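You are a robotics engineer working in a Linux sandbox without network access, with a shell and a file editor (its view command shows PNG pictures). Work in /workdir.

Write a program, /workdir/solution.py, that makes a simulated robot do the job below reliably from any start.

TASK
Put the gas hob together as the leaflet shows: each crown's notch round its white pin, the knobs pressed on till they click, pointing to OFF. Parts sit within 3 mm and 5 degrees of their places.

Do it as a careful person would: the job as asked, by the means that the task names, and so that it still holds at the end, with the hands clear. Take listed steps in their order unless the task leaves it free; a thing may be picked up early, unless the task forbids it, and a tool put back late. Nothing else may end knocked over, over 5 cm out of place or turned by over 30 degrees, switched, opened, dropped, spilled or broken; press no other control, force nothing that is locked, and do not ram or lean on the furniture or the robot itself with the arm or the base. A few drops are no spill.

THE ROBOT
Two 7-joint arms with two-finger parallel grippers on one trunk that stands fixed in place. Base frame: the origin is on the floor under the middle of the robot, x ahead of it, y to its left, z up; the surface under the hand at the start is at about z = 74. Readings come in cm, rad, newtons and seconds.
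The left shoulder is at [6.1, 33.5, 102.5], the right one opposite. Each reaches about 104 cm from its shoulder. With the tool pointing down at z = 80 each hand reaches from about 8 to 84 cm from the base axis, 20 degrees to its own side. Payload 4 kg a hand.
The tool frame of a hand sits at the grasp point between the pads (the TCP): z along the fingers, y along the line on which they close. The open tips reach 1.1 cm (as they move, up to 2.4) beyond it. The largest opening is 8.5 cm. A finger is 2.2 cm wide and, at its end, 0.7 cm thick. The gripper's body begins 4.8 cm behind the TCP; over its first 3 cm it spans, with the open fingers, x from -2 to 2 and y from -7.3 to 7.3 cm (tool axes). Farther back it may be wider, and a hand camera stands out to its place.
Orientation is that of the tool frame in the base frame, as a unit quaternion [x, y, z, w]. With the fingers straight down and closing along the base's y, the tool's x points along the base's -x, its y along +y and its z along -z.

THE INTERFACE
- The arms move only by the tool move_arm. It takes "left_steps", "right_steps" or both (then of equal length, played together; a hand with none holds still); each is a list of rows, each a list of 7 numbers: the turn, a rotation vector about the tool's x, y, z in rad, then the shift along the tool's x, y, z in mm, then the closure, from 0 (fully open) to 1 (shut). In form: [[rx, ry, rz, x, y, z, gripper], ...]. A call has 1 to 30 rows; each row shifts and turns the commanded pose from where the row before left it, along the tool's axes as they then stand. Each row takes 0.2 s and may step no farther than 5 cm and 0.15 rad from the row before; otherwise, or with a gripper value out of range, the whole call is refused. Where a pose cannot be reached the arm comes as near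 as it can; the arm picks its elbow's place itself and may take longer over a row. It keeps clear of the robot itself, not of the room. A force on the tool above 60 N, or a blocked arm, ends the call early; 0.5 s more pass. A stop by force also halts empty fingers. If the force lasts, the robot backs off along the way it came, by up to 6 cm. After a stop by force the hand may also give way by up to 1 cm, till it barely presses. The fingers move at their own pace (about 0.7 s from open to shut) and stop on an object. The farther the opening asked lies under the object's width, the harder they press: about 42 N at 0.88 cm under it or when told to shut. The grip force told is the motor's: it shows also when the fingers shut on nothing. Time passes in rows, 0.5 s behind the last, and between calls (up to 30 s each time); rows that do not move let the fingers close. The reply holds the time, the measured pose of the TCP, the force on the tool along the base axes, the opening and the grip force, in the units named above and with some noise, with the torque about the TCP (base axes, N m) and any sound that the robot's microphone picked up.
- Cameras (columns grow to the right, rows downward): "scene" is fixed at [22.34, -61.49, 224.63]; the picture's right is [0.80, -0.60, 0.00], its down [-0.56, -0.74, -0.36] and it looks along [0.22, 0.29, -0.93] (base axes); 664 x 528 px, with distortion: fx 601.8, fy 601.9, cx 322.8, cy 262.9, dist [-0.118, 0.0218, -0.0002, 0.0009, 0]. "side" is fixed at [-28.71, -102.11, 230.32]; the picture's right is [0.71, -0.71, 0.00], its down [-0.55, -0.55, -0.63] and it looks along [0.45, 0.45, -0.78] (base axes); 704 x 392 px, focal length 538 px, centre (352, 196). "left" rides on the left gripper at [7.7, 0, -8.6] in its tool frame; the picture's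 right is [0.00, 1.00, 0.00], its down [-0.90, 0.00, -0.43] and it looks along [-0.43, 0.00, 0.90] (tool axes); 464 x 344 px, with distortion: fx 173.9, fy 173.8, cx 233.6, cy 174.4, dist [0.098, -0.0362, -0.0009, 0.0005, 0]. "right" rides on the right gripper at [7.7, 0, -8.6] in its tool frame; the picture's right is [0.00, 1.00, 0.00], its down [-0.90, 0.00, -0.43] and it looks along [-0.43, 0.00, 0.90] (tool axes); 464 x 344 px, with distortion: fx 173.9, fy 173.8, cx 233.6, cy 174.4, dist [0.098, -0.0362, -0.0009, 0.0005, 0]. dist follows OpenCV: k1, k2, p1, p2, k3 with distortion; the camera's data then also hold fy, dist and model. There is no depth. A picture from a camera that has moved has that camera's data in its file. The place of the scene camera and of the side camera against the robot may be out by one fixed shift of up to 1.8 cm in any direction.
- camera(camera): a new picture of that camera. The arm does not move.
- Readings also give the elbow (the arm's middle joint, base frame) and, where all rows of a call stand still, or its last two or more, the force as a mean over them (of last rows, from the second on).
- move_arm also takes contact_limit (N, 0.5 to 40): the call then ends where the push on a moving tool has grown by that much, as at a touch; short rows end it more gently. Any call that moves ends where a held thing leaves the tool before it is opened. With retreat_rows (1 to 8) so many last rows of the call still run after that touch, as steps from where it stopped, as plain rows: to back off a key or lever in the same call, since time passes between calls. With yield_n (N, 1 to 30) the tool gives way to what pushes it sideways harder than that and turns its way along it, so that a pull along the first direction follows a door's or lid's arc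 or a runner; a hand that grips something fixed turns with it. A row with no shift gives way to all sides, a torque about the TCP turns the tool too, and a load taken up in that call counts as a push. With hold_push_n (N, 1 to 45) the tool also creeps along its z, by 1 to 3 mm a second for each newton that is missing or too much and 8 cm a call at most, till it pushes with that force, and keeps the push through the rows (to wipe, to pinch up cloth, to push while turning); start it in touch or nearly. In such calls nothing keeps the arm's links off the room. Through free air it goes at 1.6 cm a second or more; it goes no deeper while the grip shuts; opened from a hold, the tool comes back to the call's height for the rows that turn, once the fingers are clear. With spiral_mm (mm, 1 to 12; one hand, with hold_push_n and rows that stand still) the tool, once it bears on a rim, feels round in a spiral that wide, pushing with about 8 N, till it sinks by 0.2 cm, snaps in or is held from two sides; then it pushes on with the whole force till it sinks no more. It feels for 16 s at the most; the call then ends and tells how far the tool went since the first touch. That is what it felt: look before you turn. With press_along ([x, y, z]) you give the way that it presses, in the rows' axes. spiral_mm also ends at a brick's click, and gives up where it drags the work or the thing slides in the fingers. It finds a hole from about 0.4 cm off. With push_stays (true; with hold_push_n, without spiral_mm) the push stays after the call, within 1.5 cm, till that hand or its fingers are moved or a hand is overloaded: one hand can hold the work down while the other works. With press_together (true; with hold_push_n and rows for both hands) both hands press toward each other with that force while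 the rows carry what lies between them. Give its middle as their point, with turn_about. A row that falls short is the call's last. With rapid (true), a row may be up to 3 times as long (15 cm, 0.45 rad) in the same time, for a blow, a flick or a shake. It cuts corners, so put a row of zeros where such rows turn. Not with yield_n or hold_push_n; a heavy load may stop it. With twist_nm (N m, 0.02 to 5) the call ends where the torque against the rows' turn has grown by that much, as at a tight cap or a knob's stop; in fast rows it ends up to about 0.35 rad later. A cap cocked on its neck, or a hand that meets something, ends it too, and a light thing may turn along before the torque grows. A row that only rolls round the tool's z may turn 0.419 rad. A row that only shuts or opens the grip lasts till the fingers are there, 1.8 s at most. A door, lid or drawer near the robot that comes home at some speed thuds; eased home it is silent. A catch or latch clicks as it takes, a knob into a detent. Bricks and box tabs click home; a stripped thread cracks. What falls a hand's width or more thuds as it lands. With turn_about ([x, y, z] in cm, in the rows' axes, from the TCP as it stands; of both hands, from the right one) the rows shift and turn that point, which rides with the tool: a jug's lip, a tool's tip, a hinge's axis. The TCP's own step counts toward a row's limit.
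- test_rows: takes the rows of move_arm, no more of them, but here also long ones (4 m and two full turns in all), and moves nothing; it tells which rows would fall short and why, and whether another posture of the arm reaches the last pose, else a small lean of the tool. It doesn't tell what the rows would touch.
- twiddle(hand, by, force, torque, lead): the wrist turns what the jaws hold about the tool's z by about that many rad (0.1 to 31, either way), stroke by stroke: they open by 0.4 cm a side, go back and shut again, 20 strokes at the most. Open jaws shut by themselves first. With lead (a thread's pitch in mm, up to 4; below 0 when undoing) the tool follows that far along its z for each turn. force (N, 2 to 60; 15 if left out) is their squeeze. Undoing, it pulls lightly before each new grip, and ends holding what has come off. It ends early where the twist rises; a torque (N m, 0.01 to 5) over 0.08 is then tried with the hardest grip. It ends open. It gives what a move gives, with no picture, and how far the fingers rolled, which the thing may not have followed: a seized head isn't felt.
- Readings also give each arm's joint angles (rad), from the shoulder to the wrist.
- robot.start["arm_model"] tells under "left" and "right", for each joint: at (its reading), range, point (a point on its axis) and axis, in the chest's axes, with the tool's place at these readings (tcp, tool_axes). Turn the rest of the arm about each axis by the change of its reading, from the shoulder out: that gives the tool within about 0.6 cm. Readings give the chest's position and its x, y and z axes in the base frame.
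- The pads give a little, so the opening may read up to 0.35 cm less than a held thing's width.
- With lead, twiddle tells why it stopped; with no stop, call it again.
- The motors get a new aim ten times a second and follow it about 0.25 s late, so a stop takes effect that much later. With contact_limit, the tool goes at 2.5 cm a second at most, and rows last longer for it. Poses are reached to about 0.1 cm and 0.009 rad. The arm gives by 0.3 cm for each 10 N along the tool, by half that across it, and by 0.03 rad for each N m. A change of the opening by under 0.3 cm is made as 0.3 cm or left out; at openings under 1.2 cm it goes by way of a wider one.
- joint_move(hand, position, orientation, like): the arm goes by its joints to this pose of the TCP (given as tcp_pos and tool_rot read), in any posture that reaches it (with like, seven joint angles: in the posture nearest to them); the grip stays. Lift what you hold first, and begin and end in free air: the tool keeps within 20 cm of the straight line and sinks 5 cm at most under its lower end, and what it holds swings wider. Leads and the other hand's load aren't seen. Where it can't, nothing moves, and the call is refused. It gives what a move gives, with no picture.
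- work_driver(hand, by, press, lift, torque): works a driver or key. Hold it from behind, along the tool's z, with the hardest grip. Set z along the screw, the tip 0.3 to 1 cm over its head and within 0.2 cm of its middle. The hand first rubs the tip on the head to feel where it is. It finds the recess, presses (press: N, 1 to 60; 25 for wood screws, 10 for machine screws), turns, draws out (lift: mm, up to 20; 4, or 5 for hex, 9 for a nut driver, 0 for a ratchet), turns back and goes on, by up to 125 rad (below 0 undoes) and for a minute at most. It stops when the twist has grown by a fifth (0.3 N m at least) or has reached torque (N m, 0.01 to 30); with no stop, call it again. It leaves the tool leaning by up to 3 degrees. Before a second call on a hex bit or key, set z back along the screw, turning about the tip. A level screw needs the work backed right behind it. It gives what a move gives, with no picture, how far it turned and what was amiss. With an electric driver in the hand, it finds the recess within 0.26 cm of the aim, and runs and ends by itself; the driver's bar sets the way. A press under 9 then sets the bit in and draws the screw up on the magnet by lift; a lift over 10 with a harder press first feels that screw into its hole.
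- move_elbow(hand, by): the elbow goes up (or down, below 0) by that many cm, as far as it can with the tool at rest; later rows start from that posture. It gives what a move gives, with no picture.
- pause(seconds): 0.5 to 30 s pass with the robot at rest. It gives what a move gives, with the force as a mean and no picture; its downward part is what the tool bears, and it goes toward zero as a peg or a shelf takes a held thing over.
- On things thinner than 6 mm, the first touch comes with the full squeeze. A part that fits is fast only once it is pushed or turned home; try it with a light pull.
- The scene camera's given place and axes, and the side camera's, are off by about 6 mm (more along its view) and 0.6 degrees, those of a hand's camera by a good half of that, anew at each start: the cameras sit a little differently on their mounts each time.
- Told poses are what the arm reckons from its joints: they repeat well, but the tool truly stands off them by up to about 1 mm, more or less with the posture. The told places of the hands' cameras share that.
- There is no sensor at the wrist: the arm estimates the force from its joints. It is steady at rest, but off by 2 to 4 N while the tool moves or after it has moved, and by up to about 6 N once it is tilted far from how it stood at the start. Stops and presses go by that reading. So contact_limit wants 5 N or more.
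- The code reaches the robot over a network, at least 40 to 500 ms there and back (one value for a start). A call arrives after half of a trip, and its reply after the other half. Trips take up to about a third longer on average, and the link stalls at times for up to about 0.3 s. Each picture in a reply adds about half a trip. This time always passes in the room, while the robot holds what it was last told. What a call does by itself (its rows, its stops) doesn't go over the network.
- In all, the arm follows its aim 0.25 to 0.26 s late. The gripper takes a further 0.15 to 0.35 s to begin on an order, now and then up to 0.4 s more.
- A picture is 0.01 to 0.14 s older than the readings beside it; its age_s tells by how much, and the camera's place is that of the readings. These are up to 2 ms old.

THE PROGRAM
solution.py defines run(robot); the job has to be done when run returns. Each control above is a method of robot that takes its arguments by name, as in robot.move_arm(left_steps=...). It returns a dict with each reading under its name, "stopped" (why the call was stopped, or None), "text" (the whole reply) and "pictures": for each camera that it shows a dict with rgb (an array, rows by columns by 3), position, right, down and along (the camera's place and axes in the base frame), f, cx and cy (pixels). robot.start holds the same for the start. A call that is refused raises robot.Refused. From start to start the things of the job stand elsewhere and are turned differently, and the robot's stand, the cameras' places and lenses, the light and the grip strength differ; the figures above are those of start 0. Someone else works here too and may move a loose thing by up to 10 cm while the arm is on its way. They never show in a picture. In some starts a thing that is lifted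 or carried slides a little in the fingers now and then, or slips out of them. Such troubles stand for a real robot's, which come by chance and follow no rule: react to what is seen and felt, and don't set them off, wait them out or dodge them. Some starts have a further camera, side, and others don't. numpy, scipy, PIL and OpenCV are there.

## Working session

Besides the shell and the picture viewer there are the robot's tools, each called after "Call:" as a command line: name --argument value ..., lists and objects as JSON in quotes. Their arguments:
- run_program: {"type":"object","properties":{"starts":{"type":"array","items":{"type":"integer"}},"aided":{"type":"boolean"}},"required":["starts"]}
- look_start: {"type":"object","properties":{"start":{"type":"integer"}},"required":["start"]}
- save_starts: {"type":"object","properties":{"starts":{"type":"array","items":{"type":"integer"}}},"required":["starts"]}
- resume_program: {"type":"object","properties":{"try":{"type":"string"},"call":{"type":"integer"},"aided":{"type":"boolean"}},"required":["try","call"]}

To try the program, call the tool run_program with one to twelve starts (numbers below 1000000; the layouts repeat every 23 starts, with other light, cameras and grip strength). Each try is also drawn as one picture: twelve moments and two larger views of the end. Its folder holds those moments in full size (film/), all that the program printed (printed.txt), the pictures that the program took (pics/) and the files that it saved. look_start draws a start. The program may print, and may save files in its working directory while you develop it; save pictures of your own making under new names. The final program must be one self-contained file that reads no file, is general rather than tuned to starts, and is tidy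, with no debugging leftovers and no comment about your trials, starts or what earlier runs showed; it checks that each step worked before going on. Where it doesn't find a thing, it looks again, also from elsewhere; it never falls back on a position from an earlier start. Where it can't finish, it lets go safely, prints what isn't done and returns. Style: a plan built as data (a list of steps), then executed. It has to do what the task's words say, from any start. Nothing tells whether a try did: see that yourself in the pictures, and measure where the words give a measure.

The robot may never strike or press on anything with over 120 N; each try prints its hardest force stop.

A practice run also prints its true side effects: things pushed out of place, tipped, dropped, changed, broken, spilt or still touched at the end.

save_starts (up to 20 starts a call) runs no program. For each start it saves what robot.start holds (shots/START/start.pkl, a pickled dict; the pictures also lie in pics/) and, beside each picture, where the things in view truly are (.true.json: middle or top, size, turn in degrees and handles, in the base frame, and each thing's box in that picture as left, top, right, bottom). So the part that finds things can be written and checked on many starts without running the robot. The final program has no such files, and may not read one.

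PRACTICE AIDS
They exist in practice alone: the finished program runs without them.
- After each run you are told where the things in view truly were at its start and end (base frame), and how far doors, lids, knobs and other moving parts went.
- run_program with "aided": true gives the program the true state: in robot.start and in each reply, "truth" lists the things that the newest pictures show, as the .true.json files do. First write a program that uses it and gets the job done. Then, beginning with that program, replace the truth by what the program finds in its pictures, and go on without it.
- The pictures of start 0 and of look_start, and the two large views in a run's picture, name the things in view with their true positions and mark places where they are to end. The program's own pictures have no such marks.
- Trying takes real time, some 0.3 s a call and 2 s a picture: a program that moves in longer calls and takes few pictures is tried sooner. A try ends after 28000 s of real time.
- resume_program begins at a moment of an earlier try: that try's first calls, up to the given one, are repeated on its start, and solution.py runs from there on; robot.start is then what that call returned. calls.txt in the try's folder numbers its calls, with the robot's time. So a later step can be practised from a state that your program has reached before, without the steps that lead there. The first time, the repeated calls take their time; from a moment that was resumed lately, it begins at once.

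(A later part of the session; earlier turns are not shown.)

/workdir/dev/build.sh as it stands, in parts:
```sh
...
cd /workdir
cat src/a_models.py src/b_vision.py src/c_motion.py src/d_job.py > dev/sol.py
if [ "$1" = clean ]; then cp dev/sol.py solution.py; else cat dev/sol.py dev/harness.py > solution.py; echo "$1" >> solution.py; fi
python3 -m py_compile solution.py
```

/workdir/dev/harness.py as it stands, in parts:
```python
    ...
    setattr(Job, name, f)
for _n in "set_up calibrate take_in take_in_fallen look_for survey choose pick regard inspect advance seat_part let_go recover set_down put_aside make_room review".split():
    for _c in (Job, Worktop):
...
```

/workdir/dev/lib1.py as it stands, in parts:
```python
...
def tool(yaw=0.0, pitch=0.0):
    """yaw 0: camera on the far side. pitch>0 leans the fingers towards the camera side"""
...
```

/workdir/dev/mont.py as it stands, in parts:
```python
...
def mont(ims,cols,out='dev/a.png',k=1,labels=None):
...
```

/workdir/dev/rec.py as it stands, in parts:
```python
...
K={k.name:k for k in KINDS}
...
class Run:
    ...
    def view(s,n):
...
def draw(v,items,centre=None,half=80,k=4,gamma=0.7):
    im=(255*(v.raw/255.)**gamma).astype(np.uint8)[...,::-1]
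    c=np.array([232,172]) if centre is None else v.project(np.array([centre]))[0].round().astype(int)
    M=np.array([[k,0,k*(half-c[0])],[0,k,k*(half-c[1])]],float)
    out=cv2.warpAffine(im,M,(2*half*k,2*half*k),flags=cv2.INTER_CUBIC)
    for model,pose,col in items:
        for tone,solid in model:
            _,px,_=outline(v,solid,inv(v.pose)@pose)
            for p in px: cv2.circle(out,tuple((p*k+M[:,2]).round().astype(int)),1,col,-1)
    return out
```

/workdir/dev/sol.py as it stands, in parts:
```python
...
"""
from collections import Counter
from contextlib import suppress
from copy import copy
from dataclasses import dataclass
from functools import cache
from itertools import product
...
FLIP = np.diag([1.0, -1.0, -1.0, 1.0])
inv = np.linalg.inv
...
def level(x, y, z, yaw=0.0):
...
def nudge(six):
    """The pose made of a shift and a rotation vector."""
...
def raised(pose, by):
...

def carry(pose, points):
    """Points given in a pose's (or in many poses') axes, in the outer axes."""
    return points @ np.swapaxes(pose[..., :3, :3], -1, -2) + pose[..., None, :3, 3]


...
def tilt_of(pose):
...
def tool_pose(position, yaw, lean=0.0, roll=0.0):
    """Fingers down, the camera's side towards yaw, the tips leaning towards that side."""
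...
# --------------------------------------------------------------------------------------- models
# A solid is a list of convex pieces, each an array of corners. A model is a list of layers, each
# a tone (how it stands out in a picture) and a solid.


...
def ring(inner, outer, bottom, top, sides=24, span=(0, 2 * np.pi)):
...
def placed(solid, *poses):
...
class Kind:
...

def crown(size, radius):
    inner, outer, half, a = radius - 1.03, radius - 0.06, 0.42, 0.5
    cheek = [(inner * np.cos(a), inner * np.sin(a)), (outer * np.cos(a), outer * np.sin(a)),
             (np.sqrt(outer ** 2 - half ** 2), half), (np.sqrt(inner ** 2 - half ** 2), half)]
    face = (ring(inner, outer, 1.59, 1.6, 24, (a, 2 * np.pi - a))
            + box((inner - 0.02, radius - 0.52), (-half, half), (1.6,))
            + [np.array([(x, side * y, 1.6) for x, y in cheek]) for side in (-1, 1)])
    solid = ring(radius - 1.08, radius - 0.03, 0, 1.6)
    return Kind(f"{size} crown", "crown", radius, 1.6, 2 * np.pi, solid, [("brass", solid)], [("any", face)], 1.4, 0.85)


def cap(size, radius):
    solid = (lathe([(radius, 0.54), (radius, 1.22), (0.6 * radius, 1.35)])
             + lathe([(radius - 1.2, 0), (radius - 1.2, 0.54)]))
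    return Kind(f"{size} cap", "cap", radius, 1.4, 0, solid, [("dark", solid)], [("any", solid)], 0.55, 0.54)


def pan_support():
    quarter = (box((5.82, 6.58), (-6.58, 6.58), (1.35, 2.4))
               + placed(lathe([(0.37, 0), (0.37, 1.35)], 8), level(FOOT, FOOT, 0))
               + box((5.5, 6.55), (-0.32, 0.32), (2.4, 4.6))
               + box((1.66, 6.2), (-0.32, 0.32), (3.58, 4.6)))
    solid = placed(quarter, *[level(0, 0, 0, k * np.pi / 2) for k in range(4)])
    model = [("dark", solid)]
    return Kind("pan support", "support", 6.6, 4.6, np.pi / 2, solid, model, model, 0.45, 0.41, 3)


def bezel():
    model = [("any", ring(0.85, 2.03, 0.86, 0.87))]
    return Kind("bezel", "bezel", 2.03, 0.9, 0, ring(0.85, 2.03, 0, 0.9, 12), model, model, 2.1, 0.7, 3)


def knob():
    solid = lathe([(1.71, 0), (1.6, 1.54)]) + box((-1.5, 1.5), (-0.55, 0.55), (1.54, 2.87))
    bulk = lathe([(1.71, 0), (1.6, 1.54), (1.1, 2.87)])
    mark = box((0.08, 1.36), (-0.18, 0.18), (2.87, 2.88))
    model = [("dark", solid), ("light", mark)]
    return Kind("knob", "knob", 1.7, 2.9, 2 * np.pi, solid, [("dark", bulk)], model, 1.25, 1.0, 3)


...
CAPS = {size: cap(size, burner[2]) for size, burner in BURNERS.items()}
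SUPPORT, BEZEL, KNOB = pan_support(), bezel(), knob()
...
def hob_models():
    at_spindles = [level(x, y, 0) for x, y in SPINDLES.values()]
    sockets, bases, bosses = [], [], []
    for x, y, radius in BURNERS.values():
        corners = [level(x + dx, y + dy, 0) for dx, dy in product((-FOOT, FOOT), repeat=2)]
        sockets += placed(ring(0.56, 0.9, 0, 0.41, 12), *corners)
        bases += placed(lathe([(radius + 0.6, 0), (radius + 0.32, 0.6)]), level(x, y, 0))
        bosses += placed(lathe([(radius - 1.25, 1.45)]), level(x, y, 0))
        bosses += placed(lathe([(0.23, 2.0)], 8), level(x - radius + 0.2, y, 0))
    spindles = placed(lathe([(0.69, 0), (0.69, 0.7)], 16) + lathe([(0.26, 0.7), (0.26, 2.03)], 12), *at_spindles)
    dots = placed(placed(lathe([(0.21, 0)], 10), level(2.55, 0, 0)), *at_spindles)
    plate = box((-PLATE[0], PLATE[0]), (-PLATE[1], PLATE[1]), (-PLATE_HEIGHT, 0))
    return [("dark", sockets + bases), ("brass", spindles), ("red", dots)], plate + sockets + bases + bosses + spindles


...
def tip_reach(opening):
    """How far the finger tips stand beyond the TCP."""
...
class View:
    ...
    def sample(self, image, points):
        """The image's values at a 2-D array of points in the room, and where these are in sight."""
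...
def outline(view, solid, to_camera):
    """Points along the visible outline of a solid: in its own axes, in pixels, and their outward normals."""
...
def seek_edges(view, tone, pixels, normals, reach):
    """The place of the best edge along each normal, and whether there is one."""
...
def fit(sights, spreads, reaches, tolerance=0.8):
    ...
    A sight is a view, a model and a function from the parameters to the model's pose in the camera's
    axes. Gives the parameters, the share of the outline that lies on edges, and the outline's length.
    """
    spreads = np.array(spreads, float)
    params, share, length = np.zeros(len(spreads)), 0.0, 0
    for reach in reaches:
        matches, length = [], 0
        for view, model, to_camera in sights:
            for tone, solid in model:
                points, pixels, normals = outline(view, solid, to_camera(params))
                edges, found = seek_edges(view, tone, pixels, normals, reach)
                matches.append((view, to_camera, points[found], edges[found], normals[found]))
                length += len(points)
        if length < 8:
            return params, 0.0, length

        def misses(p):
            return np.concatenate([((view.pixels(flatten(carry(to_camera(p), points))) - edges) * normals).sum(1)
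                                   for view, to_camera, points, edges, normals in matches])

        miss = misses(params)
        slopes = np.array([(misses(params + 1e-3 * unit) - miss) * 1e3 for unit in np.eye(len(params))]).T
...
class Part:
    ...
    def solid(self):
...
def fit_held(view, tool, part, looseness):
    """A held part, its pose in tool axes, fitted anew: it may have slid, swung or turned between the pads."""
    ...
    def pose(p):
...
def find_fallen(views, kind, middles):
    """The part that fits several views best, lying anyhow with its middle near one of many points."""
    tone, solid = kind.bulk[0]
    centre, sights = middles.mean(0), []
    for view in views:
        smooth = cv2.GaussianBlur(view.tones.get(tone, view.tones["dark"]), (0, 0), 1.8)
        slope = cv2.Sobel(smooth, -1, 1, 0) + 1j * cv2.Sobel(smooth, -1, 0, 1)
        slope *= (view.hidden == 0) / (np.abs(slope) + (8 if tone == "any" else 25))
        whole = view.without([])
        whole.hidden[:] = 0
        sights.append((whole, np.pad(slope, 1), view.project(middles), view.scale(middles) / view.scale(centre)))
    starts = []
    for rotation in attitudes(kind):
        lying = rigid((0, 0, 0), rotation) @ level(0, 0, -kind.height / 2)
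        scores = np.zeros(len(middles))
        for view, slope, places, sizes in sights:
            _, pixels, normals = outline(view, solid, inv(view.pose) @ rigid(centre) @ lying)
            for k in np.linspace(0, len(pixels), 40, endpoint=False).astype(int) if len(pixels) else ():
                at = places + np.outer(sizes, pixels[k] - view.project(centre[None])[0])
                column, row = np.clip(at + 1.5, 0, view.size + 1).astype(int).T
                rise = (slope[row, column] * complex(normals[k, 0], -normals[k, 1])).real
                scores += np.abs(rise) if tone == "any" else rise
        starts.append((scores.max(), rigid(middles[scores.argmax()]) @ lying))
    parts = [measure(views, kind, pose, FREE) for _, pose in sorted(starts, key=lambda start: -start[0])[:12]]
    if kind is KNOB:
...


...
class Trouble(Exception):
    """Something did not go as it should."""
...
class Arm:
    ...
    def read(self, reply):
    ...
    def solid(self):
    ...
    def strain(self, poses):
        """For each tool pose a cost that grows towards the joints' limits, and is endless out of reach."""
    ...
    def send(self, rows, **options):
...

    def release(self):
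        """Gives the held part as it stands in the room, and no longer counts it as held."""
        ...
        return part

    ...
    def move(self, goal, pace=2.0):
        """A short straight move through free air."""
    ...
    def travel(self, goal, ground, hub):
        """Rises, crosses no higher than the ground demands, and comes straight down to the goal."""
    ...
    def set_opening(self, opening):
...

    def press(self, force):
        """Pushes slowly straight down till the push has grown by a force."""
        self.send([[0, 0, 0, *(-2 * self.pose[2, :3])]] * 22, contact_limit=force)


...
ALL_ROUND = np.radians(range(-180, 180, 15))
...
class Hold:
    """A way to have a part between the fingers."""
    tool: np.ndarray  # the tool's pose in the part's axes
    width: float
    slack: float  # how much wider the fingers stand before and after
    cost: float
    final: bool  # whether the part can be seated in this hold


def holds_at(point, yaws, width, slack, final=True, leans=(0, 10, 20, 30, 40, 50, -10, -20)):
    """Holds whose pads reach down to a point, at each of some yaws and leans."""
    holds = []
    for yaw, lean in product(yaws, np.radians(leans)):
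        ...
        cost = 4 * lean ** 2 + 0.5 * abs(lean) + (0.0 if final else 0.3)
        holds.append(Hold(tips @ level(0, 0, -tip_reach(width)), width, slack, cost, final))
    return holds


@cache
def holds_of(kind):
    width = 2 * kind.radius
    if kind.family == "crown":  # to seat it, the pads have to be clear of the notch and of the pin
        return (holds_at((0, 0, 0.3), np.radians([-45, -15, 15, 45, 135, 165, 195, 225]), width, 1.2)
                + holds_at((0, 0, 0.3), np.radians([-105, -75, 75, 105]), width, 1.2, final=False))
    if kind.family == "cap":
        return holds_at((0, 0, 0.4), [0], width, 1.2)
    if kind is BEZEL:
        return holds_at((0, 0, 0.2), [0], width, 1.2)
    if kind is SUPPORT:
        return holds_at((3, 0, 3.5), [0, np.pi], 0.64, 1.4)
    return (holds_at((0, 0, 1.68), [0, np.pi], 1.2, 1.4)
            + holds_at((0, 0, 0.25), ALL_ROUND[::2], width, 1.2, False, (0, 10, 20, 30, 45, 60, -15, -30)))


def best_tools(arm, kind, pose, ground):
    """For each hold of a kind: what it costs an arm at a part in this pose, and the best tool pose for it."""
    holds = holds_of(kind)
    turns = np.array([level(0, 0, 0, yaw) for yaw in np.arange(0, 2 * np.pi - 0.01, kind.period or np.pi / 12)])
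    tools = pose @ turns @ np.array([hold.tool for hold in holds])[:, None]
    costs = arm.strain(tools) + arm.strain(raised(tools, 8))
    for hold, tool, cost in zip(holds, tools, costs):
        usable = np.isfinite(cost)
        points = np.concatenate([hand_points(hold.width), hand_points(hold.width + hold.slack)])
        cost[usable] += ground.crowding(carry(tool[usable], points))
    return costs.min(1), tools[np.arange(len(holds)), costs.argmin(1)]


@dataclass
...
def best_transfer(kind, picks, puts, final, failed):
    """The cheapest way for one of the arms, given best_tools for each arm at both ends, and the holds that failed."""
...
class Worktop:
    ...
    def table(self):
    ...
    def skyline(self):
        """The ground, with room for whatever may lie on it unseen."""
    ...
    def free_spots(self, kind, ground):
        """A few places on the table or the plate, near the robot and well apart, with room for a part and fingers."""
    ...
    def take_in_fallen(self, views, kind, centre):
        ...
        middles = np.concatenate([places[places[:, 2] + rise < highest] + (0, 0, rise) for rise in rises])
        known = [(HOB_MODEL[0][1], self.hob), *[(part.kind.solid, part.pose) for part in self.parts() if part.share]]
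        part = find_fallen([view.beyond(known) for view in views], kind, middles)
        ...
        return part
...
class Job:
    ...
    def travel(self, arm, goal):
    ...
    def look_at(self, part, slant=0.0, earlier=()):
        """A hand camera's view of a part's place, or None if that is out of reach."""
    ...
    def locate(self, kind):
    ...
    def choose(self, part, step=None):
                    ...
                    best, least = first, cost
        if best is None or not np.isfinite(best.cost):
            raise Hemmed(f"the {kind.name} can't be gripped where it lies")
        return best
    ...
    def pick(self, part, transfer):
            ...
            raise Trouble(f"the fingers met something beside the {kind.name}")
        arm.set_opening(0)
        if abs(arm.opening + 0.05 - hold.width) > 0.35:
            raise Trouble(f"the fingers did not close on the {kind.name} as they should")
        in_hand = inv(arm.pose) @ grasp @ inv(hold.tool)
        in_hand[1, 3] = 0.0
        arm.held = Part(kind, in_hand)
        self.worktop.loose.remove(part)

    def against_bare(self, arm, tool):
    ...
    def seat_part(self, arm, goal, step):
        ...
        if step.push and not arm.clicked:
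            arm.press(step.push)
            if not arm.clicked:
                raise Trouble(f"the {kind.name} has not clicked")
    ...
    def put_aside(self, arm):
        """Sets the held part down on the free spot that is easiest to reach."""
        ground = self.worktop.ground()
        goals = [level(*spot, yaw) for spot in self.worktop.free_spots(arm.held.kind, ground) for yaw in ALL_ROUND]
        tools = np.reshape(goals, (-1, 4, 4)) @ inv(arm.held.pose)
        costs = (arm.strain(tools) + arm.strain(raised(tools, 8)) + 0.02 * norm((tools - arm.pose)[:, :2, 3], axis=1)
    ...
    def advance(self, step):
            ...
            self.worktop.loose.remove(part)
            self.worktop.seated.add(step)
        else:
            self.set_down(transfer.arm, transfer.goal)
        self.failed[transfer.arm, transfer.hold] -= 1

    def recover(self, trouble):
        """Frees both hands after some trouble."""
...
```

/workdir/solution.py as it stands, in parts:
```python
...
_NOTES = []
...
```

View /workdir/dev/a.png

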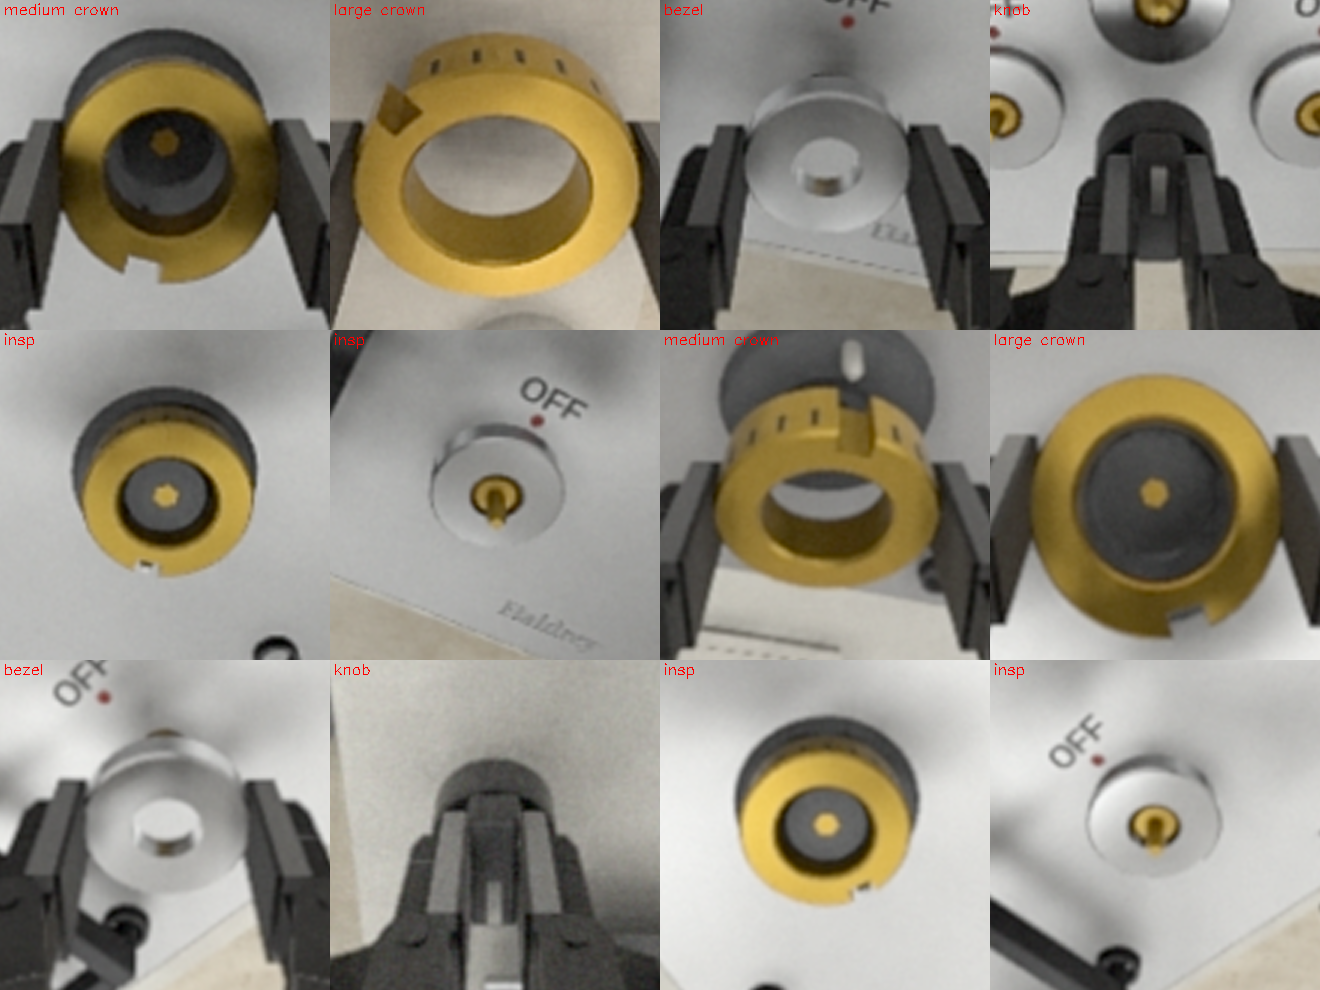

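```bash
cd /workdir; cat > dev/x3.py <<'E'
from rec import *
from mont import mont
ims=[];L=[]
for st in (0,9,4,11):
    r=Run(12,st)
    for n in r.notes:
        if n[0]=='regard' and n[2].split()[-1] in('crown','bezel'):
            v=r.view(n[1]); k=K[n[2]]
            p=fit_held(v,v.tool,Part(k,n[3]),0.012); pose=v.tool@p.pose
            cam=(inv(pose)@v.pose)[:3,3]; sl=np.degrees(np.arctan2(np.hypot(*cam[:2]),cam[2]))
            if sl<30: continue
            a=np.arctan2(cam[1],cam[0])+np.linspace(-1,1,400)
            zs=np.linspace(2.0,-0.4,120)
            pts=np.stack([np.c_[(k.radius-.03)*np.cos(a),(k.radius-.03)*np.sin(a),np.full(400,z)] for z in zs])
            im,_=v.sample(v.raw,carry(pose,pts)); im=np.ascontiguousarray(im[...,::-1])
            for z in (0,k.height/2,k.height): y=int((2-z)/2.4*119); cv2.line(im,(0,y),(30,y),(0,0,255),1);cv2.line(im,(370,y),(400,y),(0,0,255),1)
            ims.append(im);L.append(f'{n[2]} {sl:.0f}')
mont(ims,3,labels=L)
E
python3 dev/x3.py
```

```text
(no output)
```

View /workdir/dev/a.png

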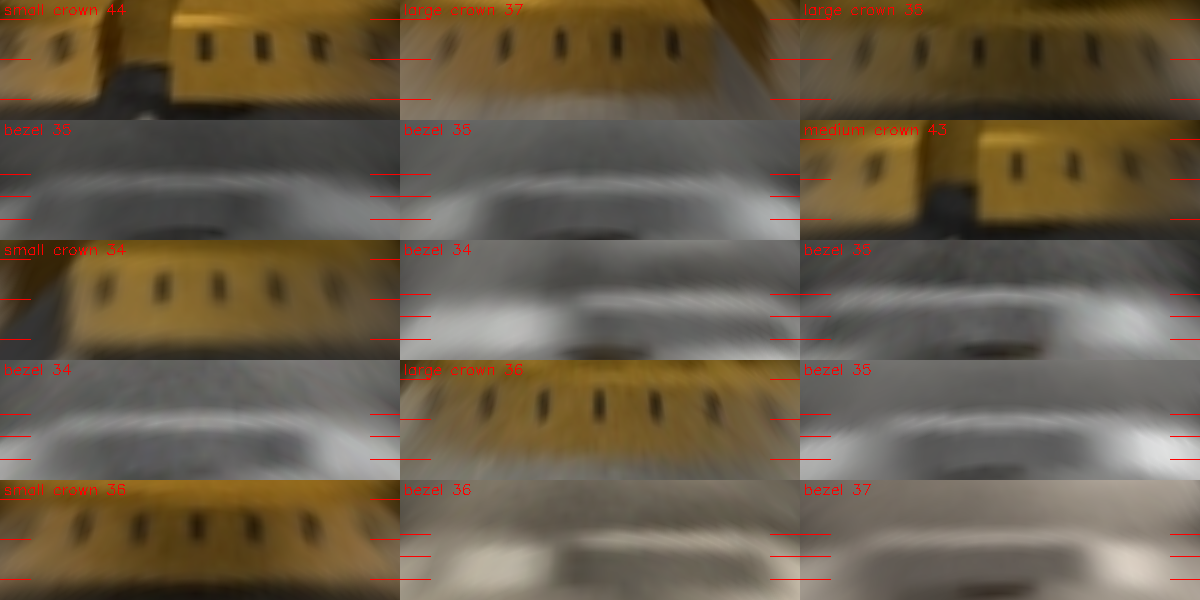

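```bash
cd /workdir; rm -rf src_v2; cp -r src src_v2; python3 - <<'E'
import re
def sub(f,a,b,n=1):
    s=open(f).read(); assert s.count(a)>=1,(f,a); assert n==0 or s.count(a)==n,(f,a,s.count(a)); open(f,'w').write(s.replace(a,b))
A,B,C,D=['src/'+x for x in('a_models.py','b_vision.py','c_motion.py','d_job.py')]
sub(A,'from collections import Counter\n','from collections import Counter, namedtuple\n')
sub(A,'''def carry(pose, points):''','''def over(height):
    """The half turn about x that takes a level plane of this height into itself."""
    return raised(FLIP, 2 * height)


def carry(pose, points):''')
sub(A,'''# A solid is a list of convex pieces, each an array of corners. A model is a list of layers, each
# a tone (how it stands out in a picture) and a solid.
''','''# A solid is a list of convex pieces, each an array of corners. A model is a list of layers. A layer's
# tone tells how it stands out in a picture; one that faces up (1) or down (-1) shows from there only.

Layer = namedtuple("Layer", "tone solid facing", defaults=[0])
''')
sub(A,'''def crown(size, radius):''','''def both_faces(face, height):
    return [Layer("any", face, 1), Layer("any", placed(face, over(height / 2)), -1)]


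def crown(size, radius):''')
sub(A,'''    return Kind(f"{size} crown", "crown", radius, 1.6, 2 * np.pi, solid, [("brass", solid)], [("any", face)], 1.4, 0.85)''',
'''    bulk = [Layer("brass", solid)]
    return Kind(f"{size} crown", "crown", radius, 1.6, 2 * np.pi, solid, bulk, both_faces(face, 1.6), 1.4, 0.85)''')
sub(A,'[("dark", solid)], [("any", solid)], 0.55','[Layer("dark", solid)], [Layer("any", solid)], 0.55')
sub(A,'model = [("dark", solid)]\n','model = [Layer("dark", solid)]\n')
sub(A,'model = [("any", ring(0.85, 2.03, 0.86, 0.87))]','model = both_faces(ring(0.85, 2.03, 0.86, 0.87), 0.9)')
sub(A,'model = [("dark", solid), ("light", mark)]','model = [Layer("dark", solid), Layer("light", mark, 1)]')
sub(A,'[("dark", bulk)], model','[Layer("dark", bulk)], model')
sub(A,'''    return [("dark", sockets + bases), ("brass", spindles), ("red", dots)], plate + sockets + bases + bosses + spindles''',
'''    model = [Layer("dark", sockets + bases), Layer("brass", spindles), Layer("red", dots)]
    return model, plate + sockets + bases + bosses + spindles''')
sub(B,'''            for tone, solid in model:
                points, pixels, normals = outline(view, solid, to_camera(params))
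                edges, found = seek_edges(view, tone, pixels, normals, reach)
                matches.append((view, to_camera, points[found], edges[found], normals[found]))
                length += len(points)
''','''            for tone, solid, facing in model:
                if facing * inv(to_camera(params))[2, 3] >= 0:
                    points, pixels, normals = outline(view, solid, to_camera(params))
                    edges, found = seek_edges(view, tone, pixels, normals, reach)
                    matches.append((view, to_camera, points[found], edges[found], normals[found]))
                    length += len(points)
''')
sub(B,'tone, solid = kind.bulk[0]','tone, solid, _ = kind.bulk[0]')
sub(D,'HOB_MODEL[0][1]','HOB_MODEL[0].solid')

# holds
sub(D,'''    final: bool  # whether the part can be seated in this hold

''','''    final: bool  # whether the part can be seated in this hold

    def from_below(self):
        return self.tool[2, 2] > 0

''')
sub(D,'''@cache
def holds_of(kind):
    width = 2 * kind.radius
    if kind.family == "crown":  # to seat it, the pads have to be clear of the notch and of the pin
        return (holds_at((0, 0, 0.3), np.radians([-45, -15, 15, 45, 135, 165, 195, 225]), width, 1.2)
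                + holds_at((0, 0, 0.3), np.radians([-105, -75, 75, 105]), width, 1.2, final=False))
    if kind.family == "cap":
        return holds_at((0, 0, 0.4), [0], width, 1.2)
    if kind is BEZEL:
        return holds_at((0, 0, 0.2), [0], width, 1.2)
    if kind is SUPPORT:
        return holds_at((3, 0, 3.5), [0, np.pi], 0.64, 1.4)
    return (holds_at((0, 0, 1.68), [0, np.pi], 1.2, 1.4)
            + holds_at((0, 0, 0.25), ALL_ROUND[::2], width, 1.2, False, (0, 10, 20, 30, 45, 60, -15, -30)))
''','''@cache
def holds_of(kind):
    def from_below(point, *shape):
        """Holds for when the part lies upside down, the point being given as it then lies."""
        holds = holds_at(point, *shape, False, (0, 10, 20, 30, 40, 50))
        return [replace(hold, tool=over(kind.height / 2) @ hold.tool) for hold in holds]

    across = (2 * kind.radius, 1.2)
    if kind.family == "crown":  # to seat it, the pads have to be clear of the notch and of the pin
        clear, near = np.radians([-45, -15, 15, 45, 135, 165, 195, 225]), np.radians([-105, -75, 75, 105])
        return (holds_at((0, 0, 0.3), clear, *across) + holds_at((0, 0, 0.3), near, *across, final=False)
                + from_below((0, 0, 0.3), [*clear, *near], *across))
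    if kind.family == "cap":
        return holds_at((0, 0, 0.4), [0], *across) + from_below((0, 0, 0.2), [0], *across)
    if kind is BEZEL:
        return holds_at((0, 0, 0.2), [0], *across) + from_below((0, 0, 0.2), [0], *across)
    if kind is SUPPORT:
        return holds_at((3, 0, 3.5), [0, np.pi], 0.64, 1.4) + from_below((3, 0, 0.2), [0, np.pi], 0.64, 1.4)
    return (holds_at((0, 0, 1.68), [0, np.pi], 1.2, 1.4)
            + holds_at((0, 0, 0.25), ALL_ROUND[::2], *across, False, (0, 10, 20, 30, 45, 60, -15, -30))
            + from_below((0, 0, 1.6), ALL_ROUND[::2], *across))


def tools_at(kind, pose):
    """The tool's poses at a part in this pose: for each of its holds, a row of those that are alike."""
    turns = np.array([level(0, 0, 0, yaw) for yaw in np.arange(0, 2 * np.pi - 0.01, kind.period or np.pi / 12)])
    return pose @ turns @ np.array([hold.tool for hold in holds_of(kind)])[:, None]
''')
sub(A,'from dataclasses import dataclass\n','from dataclasses import dataclass, replace\n')
sub(D,'''    holds = holds_of(kind)
    turns = np.array([level(0, 0, 0, yaw) for yaw in np.arange(0, 2 * np.pi - 0.01, kind.period or np.pi / 12)])
    tools = pose @ turns @ np.array([hold.tool for hold in holds])[:, None]
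    costs = arm.strain(tools) + arm.strain(raised(tools, 8))
''','''    holds, tools = holds_of(kind), tools_at(kind, pose)
    costs = np.where(tools[..., 2, 2] < -0.35, arm.strain(tools) + arm.strain(raised(tools, 8)), np.inf)
''')
sub(D,'''        if best is None or not np.isfinite(best.cost):
            raise Hemmed''','''        if best is None and tilt_of(part.pose) > np.pi / 2:
            best = best_transfer(kind, picks, picks, False, self.failed)
        if best is None or not np.isfinite(best.cost):
            raise Hemmed''')
sub(D,'''        arm.set_opening(0)
        if abs(arm.opening + 0.05 - hold.width) > 0.35:
            raise Trouble(f"the fingers did not close on the {kind.name} as they should")
        in_hand = inv(arm.pose) @ grasp @ inv(hold.tool)
        in_hand[1, 3] = 0.0
        arm.held = Part(kind, in_hand)
        self.worktop.loose.remove(part)
''','''        arm.grip(Part(kind, grasp @ inv(hold.tool)))
        self.worktop.loose.remove(part)

    def hand_over(self, giver):
        """Turns a part the other way up by passing it to the other hand, whose fingers cross those that hold it."""
        taker, = (arm for arm in self.arms if arm is not giver)
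        kind, point = giver.held.kind, (self.worktop.hob[0, 3] - 9, 0, self.worktop.table() + 19)
        sideways = tool_pose(point, 0, 0, -giver.sign * np.pi / 2)
        lean = np.arctan(giver.hold.tool[2, 0] / abs(giver.hold.tool[2, 2])) * np.sign(-giver.hold.tool[2, 2])
        self.travel(giver, sideways @ nudge((0, 0, 0, 0, lean, 0)))
        part = Part(kind, giver.pose @ giver.held.pose)
        tools = tools_at(kind, part.pose)
        likeness = (tools * tool_pose((0, 0, 0), giver.sign * np.pi / 2, 1.2))[..., :3, :3].sum((-2, -1))
        best = np.unravel_index(likeness.argmax(), likeness.shape)
        taker.hold, taker.closure = holds_of(kind)[best[0]], 0.0
        taker.travel(tools[best] @ level(0, 0, -6), self.worktop.skyline(), self.worktop.hob[0, 3])
        try:
            taker.set_opening(taker.hold.width + 1.5 * taker.hold.slack)
            if taker.feel((0, 0, 6), 15, 8.0):
                raise Trouble(f"the {taker.side} hand has met something beside the {kind.name}")
            taker.grip(part)
            giver.release()
        finally:
            for arm in self.arms:
                if not arm.held:
                    arm.set_opening(arm.hold.width + 1.5 * arm.hold.slack)
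                    arm.move(arm.pose @ level(0, 0, -7))
        self.put_aside(taker)
''')
sub(D,'''        goals = [level(*spot, yaw) for spot in self.worktop.free_spots(arm.held.kind, ground) for yaw in ALL_ROUND]
''','''        attitude = over(arm.held.kind.height / 2) if arm.hold.from_below() else np.eye(4)
        spots = self.worktop.free_spots(arm.held.kind, ground)
        goals = [level(*spot, yaw) @ attitude for spot in spots for yaw in ALL_ROUND]
''')
sub(D,'''            self.worktop.seated.add(step)
        else:
''','''            self.worktop.seated.add(step)
        elif transfer.hold.from_below():
            self.hand_over(transfer.arm)
        else:
''')
sub(D,'''            arm.press(step.push)
''','''            arm.feel(-4.4 * arm.pose[2, :3], 22, step.push)
''')
sub(C,'''    def press(self, force):
        """Pushes slowly straight down till the push has grown by a force."""
        self.send([[0, 0, 0, *(-2 * self.pose[2, :3])]] * 22, contact_limit=force)
''','''    def feel(self, shift, rows, limit):
        """Shifts the tool along its own axes till the push has grown by a limit; tells whether it has."""
        return bool(self.send([[0, 0, 0, *np.multiply(shift, 10 / rows)]] * rows, contact_limit=limit))
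''')
sub(C,'''    def release(self):''','''    def grip(self, part):
        """Closes the fingers on a part, which comes to lie midway between them."""
        self.set_opening(0)
        if abs(self.opening + 0.05 - self.hold.width) > 0.35:
            raise Trouble(f"the fingers did not close on the {part.kind.name} as they should")
        self.held = Part(part.kind, inv(self.pose) @ part.pose)
        self.held.pose[1, 3] = 0.0

    def release(self):''')
sub('dev/rec.py','for tone,solid in model:','for tone,solid,*_ in model:')
sub('dev/harness.py','make_room review','make_room review hand_over')
E
dev/build.sh; cat > dev/x4.py <<'E'
from sol import *
np.set_printoptions(precision=2,suppress=True)
for sign in (1,-1):
  for k in (CAPS['small'],):
    for h in holds_of(k):
        sideways = tool_pose((0,0,0), 0, 0, -sign * np.pi / 2)
        lean = np.arctan(h.tool[2, 0] / abs(h.tool[2, 2])) * np.sign(-h.tool[2, 2])
        t=sideways @ nudge((0, 0, 0, 0, lean, 0))
        print(sign,h.from_below(),round(np.degrees(lean)),'tool z',t[:3,2],'x',t[:3,0],'part axis',(t@inv(h.tool))[:3,2])
E
python3 dev/x4.py
```

```text
1 False 0 tool z [ 0. -1. -0.] x [1. 0. 0.] part axis [0. 1. 0.]
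1 False 10 tool z [ 0.17 -0.98 -0.  ] x [0.98 0.17 0.  ] part axis [0. 1. 0.]
1 False 20 tool z [ 0.34 -0.94 -0.  ] x [0.94 0.34 0.  ] part axis [0. 1. 0.]
1 False 30 tool z [ 0.5  -0.87 -0.  ] x [0.87 0.5  0.  ] part axis [-0.  1.  0.]
1 False 40 tool z [ 0.64 -0.77 -0.  ] x [0.77 0.64 0.  ] part axis [0. 1. 0.]
1 False 50 tool z [ 0.77 -0.64 -0.  ] x [0.64 0.77 0.  ] part axis [-0.  1.  0.]
1 False -10 tool z [-0.17 -0.98 -0.  ] x [ 0.98 -0.17 -0.  ] part axis [-0.  1.  0.]
1 False -20 tool z [-0.34 -0.94 -0.  ] x [ 0.94 -0.34 -0.  ] part axis [-0.  1.  0.]
1 True 0 tool z [ 0. -1. -0.] x [1. 0. 0.] part axis [ 0. -1. -0.]
1 True 10 tool z [ 0.17 -0.98 -0.  ] x [0.98 0.17 0.  ] part axis [-0. -1. -0.]
1 True 20 tool z [ 0.34 -0.94 -0.  ] x [0.94 0.34 0.  ] part axis [-0. -1. -0.]
1 True 30 tool z [ 0.5  -0.87 -0.  ] x [0.87 0.5  0.  ] part axis [ 0. -1. -0.]
1 True 40 tool z [ 0.64 -0.77 -0.  ] x [0.77 0.64 0.  ] part axis [-0. -1. -0.]
1 True 50 tool z [ 0.77 -0.64 -0.  ] x [0.64 0.77 0.  ] part axis [ 0. -1. -0.]
-1 False 0 tool z [ 0.  1. -0.] x [1. 0. 0.] part axis [ 0. -1.  0.]
-1 False 10 tool z [ 0.17  0.98 -0.  ] x [ 0.98 -0.17  0.  ] part axis [ 0. -1.  0.]
-1 False 20 tool z [ 0.34  0.94 -0.  ] x [ 0.94 -0.34  0.  ] part axis [ 0. -1.  0.]
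-1 False 30 tool z [ 0.5   0.87 -0.  ] x [ 0.87 -0.5   0.  ] part axis [-0. -1.  0.]
-1 False 40 tool z [ 0.64  0.77 -0.  ] x [ 0.77 -0.64  0.  ] part axis [ 0. -1.  0.]
-1 False 50 tool z [ 0.77  0.64 -0.  ] x [ 0.64 -0.77  0.  ] part axis [-0. -1.  0.]
-1 False -10 tool z [-0.17  0.98 -0.  ] x [ 0.98  0.17 -0.  ] part axis [-0. -1.  0.]
-1 False -20 tool z [-0.34  0.94 -0.  ] x [ 0.94  0.34 -0.  ] part axis [-0. -1.  0.]
-1 True 0 tool z [ 0.  1. -0.] x [1. 0. 0.] part axis [ 0.  1. -0.]
-1 True 10 tool z [ 0.17  0.98 -0.  ] x [ 0.98 -0.17  0.  ] part axis [-0.  1. -0.]
-1 True 20 tool z [ 0.34  0.94 -0.  ] x [ 0.94 -0.34  0.  ] part axis [-0.  1. -0.]
-1 True 30 tool z [ 0.5   0.87 -0.  ] x [ 0.87 -0.5   0.  ] part axis [ 0.  1. -0.]
-1 True 40 tool z [ 0.64  0.77 -0.  ] x [ 0.77 -0.64  0.  ] part axis [-0.  1. -0.]
-1 True 50 tool z [ 0.77  0.64 -0.  ] x [ 0.64 -0.77  0.  ] part axis [ 0.  1. -0.]
```

```bash
cd /workdir; cat > dev/ed.py <<'E'
def sub(f,a,b,n=1):
    s=open(f).read(); assert s.count(a)>=1,(f,a); assert n==0 or s.count(a)==n,(f,a,s.count(a)); open(f,'w').write(s.replace(a,b))
A,B,C,D=['/workdir/src/'+x for x in('a_models.py','b_vision.py','c_motion.py','d_job.py')]
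E
python3 - <<'E'
import sys; sys.path.insert(0,'dev')
from ed import *
sub(D,'''    tool: np.ndarray  # the tool's pose in the part's axes
''','''    tool: np.ndarray  # the tool's pose in the part's axes
    lean: float
''')
sub(D,'Hold(tips @ level(0, 0, -tip_reach(width)), width','Hold(tips @ level(0, 0, -tip_reach(width)), lean, width')
sub(D,'''        sideways = tool_pose(point, 0, 0, -giver.sign * np.pi / 2)
        lean = np.arctan(giver.hold.tool[2, 0] / abs(giver.hold.tool[2, 2])) * np.sign(-giver.hold.tool[2, 2])
        self.travel(giver, sideways @ nudge((0, 0, 0, 0, lean, 0)))
''','''        self.travel(giver, tool_pose(point, giver.sign * giver.hold.lean, 0, -giver.sign * np.pi / 2))
''')
E
cat > dev/exp_flip.py <<'E'
_holds_at = holds_at
def holds_at(point, yaws, width, slack, final=True, leans=(0, 10, 20, 30, 40, 50, -10, -20)):
    return _holds_at(point, yaws, width, slack, final, (*leans, -20) if len(leans) == 6 else leans)
def _flip(job, kind):
    part = job.locate(kind)
    ground = job.worktop.ground(without=part)
    picks = {arm: best_tools(arm, kind, part.pose, ground) for arm in job.arms}
    tr = best_transfer(kind, picks, picks, False, job.failed)
    job.pick(part, tr); job.hand_over(tr.arm)
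    part = job.worktop.loose[-1]; views = []
    for slant in (0, 0.7, 0.7):
        views.append(job.look_at(part, slant, views)); _NOTES.append(("upturned", len(job.robot.calls), kind.name, part.pose.copy()))
    return part
def work(job):
    for kind in _KINDS:
        try: _flip(job, kind)
        except Trouble as t: job.recover(t)
Job.work = work
E
dev/build.sh; cat dev/exp_flip.py >> solution.py; echo '_KINDS=[CAPS["medium"],CROWNS["medium"],BEZEL,CROWNS["small"],CAPS["small"],KNOB]' >> solution.py
python3 - <<'E'
import sys; sys.path.insert(0,'dev')
from sol import *
for s in(1,-1): print(np.round(tool_pose((0,0,0), s*.35, 0, -s*np.pi/2)[:3,2],2))
E
```

```text
[ 0.34 -0.94 -0.  ]
[ 0.34  0.94 -0.  ]
```

Call:
run_program --starts '[1]' --aided true

```text
start 1: the program ran to its end; ended at 455 s after 186 calls; force stops 0; side effects: none; picture: runs/013_start1/film.png
truly, at the start (base frame, cm): small burner crown middle [49.9, 27.9, 74.8], turned 93.0 degrees; small burner cap middle [52.0, -55.4, 74.7], turned 160.0 degrees; pan support middle [56.8, 16.2, 76.3], turned -86.0 degrees; medium burner crown middle [59.7, 31.8, 74.8], turned 159.0 degrees; medium burner cap middle [53.6, -41.9, 74.7], turned -164.0 degrees; pan support middle [72.5, 18.5, 76.3], turned -94.0 degrees; large burner crown middle [87.5, 42.0, 74.8], turned 55.0 degrees; large burner cap middle [61.8, -49.1, 74.7], turned 6.0 degrees; pan support middle [77.1, -41.5, 76.3], turned 158.0 degrees; knob bezel middle [53.6, -34.8, 74.4], turned -8.0 degrees; knob bezel middle [62.8, -59.4, 74.4], turned 26.0 degrees; knob bezel middle [97.9, 18.5, 74.4], turned 18.0 degrees; hob knob middle [61.0, -33.1, 75.4], turned -165.0 degrees; hob knob middle [46.2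, -36.7, 75.4], turned 13.0 degrees; hob knob middle [69.7, -65.0, 75.4], turned -95.0 degrees; gas hob middle [65.0, -10.0, 77.0], turned -90.0 degrees
truly, at the end (base frame, cm): 
Trouble: the knob is no longer where it was.
Not done: medium crown on the medium burner.
Not done: small crown on the small burner.
Not done: large crown on the large burner.
Not done: medium cap on the medium burner.
Not done: small cap on the small burner.
Not done: large cap on the large burner.
Not done: pan support on the medium burner.
Not done: pan support on the small burner.
Not done: pan support on the large burner.
Not done: bezel on the left spindle.
Not done: bezel on the middle spindle.
Not done: bezel on the right spindle.
Not done: knob on the left spindle.
Not done: knob on the middle spindle.
Not done: knob on the right spindle.
```

```bash
cd /workdir; awk '/> hand_over/{f=1} f; /< hand_over/{f=0;n++; if(n==2) exit}' runs/013_start1/trace.txt | cut -c1-230
```

```text
> hand_over right
  #34 move_arm right n=26  t 85.1 [55.93, -0.04, 92.97] F [-2.3, 0.3, -0.3] op 5.24 46.7 q [-0.11, 1.12, -0.23, 1.63, -1.48, 1.38, 1.16] 
  #35 move_elbow left n=0 {'hand': 'left', 'by': 15.0} t 86.6 [21.96, 70.59, 97.06] F [-0.3, -0.5, -0.3] op 8.52 0.1 q [-0.83, 0.33, 0.46, 1.74, -0.16, 1.11, 0.93] left hand out of reach, approached as far as the arm can: row 1
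  #36 move_arm left n=22  t 91.6 [55.51, 8.91, 95.5] F [-3.0, 1.5, 2.8] op 8.52 0.0 q [-0.47, 0.92, -0.61, 1.67, -0.95, 0.99, 2.31] 
  #37 move_arm left n=1  t 92.9 [55.51, 8.92, 95.49] F [-3.1, 1.5, 2.8] op 7.12 0.1 q [-0.47, 0.92, -0.61, 1.67, -0.95, 0.99, 2.31] 
  #38 move_arm left n=15 {'contact_limit': 8.0} t 96.5 [55.58, 3.25, 93.38] F [-2.7, -0.6, 3.3] op 7.12 0.0 q [-0.37, 0.97, -0.63, 1.68, -1.02, 0.87, 2.36] 
  #39 move_arm left n=1  t 98.5 [55.72, 3.34, 93.42] F [-0.5, 0.4, 4.6] op 5.24 46.7 q [-0.37, 0.97, -0.63, 1.68, -1.02, 0.87, 2.36] 
  #40 move_arm right n=1  t 99.9 [55.93, 0.03, 92.94] F [-3.1, 0.5, 1.4] op 7.12 0.2 q [-0.11, 1.12, -0.24, 1.62, -1.48, 1.38, 1.16] 
  #41 move_arm right n=7  t 102.0 [55.95, -6.94, 92.97] F [-3.1, 0.9, 1.2] op 7.12 0.0 q [-0.22, 1.12, -0.19, 1.62, -1.38, 1.47, 1.14] 
> put_aside left
> set_down left ([58.04 -9.05 79.38] yaw 150.00)
  #42 move_arm right n=20  t 106.8 [21.69, -70.47, 97.63] F [-0.5, 0.1, 0.6] op 7.12 0.1 q [-0.7, 0.33, 0.64, 1.75, -0.22, 1.13, 1.0] 
  #43 move_arm left n=29  t 113.3 [58.05, -8.86, 82.44] F [-1.5, 1.5, 1.6] op 5.2 45.1 q [0.79, 1.15, 0.82, 0.9, -1.09, 1.47, -1.15] 
> regard left
  #44 camera left pic 13
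  fit_held medium cap 0.012 shift [0.01 0.   0.01] tilt 0.1 turn 0.0 s 0.84
  fit_held medium cap 0.3 shift [-0.12  0.01  0.24] tilt 0.3 turn -0.0 s 0.99
< regard ([ 65.02 -10.1   77.97] yaw -0.31) held <medium cap [57.75 -9.43 81.26] yaw 149.8 tilt 179.4 s 0.99> in hand [-0.203  0.008  1.317] truth [57.7, -9.4, 80.6] yaw -88.0 tilt 179 ERR [ 0.05 -0.03 -0.04] dyaw  cpu 0.1
  #45 move_arm left n=2  t 114.7 [58.4, -8.46, 82.32] F [-1.8, 1.1, 1.1] op 5.2 45.3 q [0.79, 1.15, 0.82, 0.9, -1.08, 1.47, -1.14] 
  #46 move_arm left n=11 {'contact_limit': 6.0} t 117.7 [58.34, -8.55, 80.5] F [-0.3, -0.2, -0.1] op 5.2 45.1 q [0.79, 1.17, 0.8, 0.91, -1.08, 1.44, -1.14] stopped in row 11 (left hand): TOUCH
  lower medium cap touch True miss [-0.01 -0.05  0.75]
> let_go left
  #47 move_arm left n=1  t 119.0 [58.34, -8.55, 80.49] F [-0.3, -0.1, -0.2] op 6.48 0.0 q [0.79, 1.17, 0.8, 0.91, -1.09, 1.44, -1.14] 
  #48 move_arm left n=2  t 120.0 [58.3, -8.51, 81.9] F [-0.3, 1.7, 0.5] op 6.53 0.1 q [0.79, 1.15, 0.8, 0.9, -1.07, 1.46, -1.16] 
< let_go <medium cap [58.03 -9.11 79.33] yaw 150.2 tilt 179.9 s 1.00> truth [58.0, -9.0, 78.7] yaw -88.0 tilt 180 ERR [ 0.03 -0.11 -0.07] dyaw  cpu 0.0
< set_down   cpu 0.2
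< put_aside   cpu 0.3
< hand_over   cpu 0.5
> hand_over left
  #64 move_arm left n=23  t 161.4 [56.19, 0.01, 93.08] F [-4.0, 0.6, 1.2] op 5.2 46.8 q [-0.35, 1.24, -0.66, 1.62, -1.22, 1.04, 1.08] 
  #65 move_elbow right n=0 {'hand': 'right', 'by': 15.0} t 163.2 [21.73, -70.44, 97.65] F [-0.1, 0.3, -0.1] op 7.12 0.1 q [-1.02, 0.3, 0.2, 1.74, -0.07, 1.11, 0.84] right hand out of reach, approached as far as the arm can: row 1
  #66 move_arm right n=22  t 168.2 [56.33, -8.96, 95.43] F [-1.7, 0.1, 0.3] op 8.52 0.0 q [-0.59, 1.06, -0.88, 1.61, -0.66, 0.86, 2.08] 
  #67 move_arm right n=1  t 169.5 [56.33, -8.95, 95.43] F [-1.7, 0.1, 0.3] op 7.12 0.0 q [-0.59, 1.06, -0.88, 1.61, -0.66, 0.86, 2.08] 
  #68 move_arm right n=15 {'contact_limit': 8.0} t 173.1 [56.33, -3.34, 93.37] F [-1.7, -0.7, -0.4] op 7.12 0.1 q [-0.48, 1.1, -0.89, 1.63, -0.71, 0.74, 2.12] 
  #69 move_arm right n=1  t 174.9 [56.31, -3.36, 93.37] F [-1.8, -0.4, 0.2] op 5.2 45.3 q [-0.48, 1.1, -0.89, 1.63, -0.71, 0.74, 2.12] 
  #70 move_arm left n=1  t 176.3 [56.19, -0.0, 93.07] F [-2.4, -0.8, 4.0] op 7.12 0.1 q [-0.35, 1.24, -0.66, 1.62, -1.22, 1.04, 1.08] 
  #71 move_arm left n=7  t 178.4 [56.14, 7.01, 93.06] F [-4.5, -3.3, 3.5] op 7.12 0.0 q [-0.46, 1.22, -0.61, 1.61, -1.12, 1.15, 1.03] 
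> put_aside right
> set_down right ([ 52.99 -19.03  79.58] yaw -75.00)
  #72 move_elbow left n=0 {'hand': 'left', 'by': 15.0} t 180.1 [56.13, 6.99, 93.07] F [-3.1, -0.7, 4.1] op 7.12 0.1 q [-0.27, 1.13, -0.28, 1.62, -1.34, 1.41, 1.12] left hand out of reach, approached as far as the arm can: row 1
  #73 move_arm left n=20  t 184.9 [22.27, 70.69, 97.52] F [-0.5, 0.3, -0.7] op 7.12 0.1 q [-0.79, 0.33, 0.5, 1.73, -0.17, 1.12, 0.94] 
  #74 move_arm right n=17  t 189.0 [53.16, -18.79, 82.56] F [0.4, 1.8, 0.3] op 5.2 46.0 q [0.53, 0.86, 0.22, 1.34, 0.05, 1.22, 0.66] 
> regard right
  #75 camera right pic 19
  fit_held medium crown 0.012 shift [ 0.03 -0.    0.02] tilt 0.1 turn -2.4 s 0.40
  fit_held medium crown 0.3 shift [-0.35  0.01  0.18] tilt 6.4 turn 8.0 s 0.42
< regard ([ 65.06 -10.08  78.02] yaw -0.17) held <medium crown [ 53.05 -19.    81.47] yaw -72.5 tilt 179.6 s 0.40> in hand [ 0.126 -0.002  1.096] truth [53.0, -18.9, 80.6] yaw -164.0 tilt 180 ERR [ 0.05 -0.1   0.07] dyaw -178.5 cp
  #76 move_arm right n=2  t 190.3 [53.16, -18.77, 82.59] F [0.9, 1.0, -0.7] op 5.2 46.0 q [0.53, 0.87, 0.23, 1.32, 0.03, 1.24, 0.63] 
  #77 move_arm right n=11 {'contact_limit': 6.0} t 192.8 [53.08, -18.88, 80.76] F [0.4, 0.9, 1.0] op 5.2 45.6 q [0.53, 0.89, 0.23, 1.34, 0.03, 1.2, 0.62] stopped in row 9 (right hand): TOUCH
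  lower medium crown touch True miss [-0.06 -0.06  0.9 ]
> let_go right
  #78 move_arm right n=1  t 194.2 [53.08, -18.88, 80.76] F [0.4, 0.8, 0.8] op 6.53 0.0 q [0.53, 0.89, 0.23, 1.34, 0.03, 1.2, 0.62] 
  #79 move_arm right n=2  t 195.3 [53.14, -18.82, 82.76] F [0.2, 1.7, 0.3] op 6.53 0.0 q [0.53, 0.86, 0.23, 1.33, 0.04, 1.24, 0.62] 
< let_go <medium crown [ 52.94 -19.09  79.69] yaw -75.1 tilt 179.9 s 1.00> truth [52.9, -19.0, 78.8] yaw -167.0 tilt 180 ERR [ 0.04 -0.1   0.09] dyaw -178.1 cpu 0.0
< set_down   cpu 0.2
< put_aside   cpu 0.3
< hand_over   cpu 0.4
```

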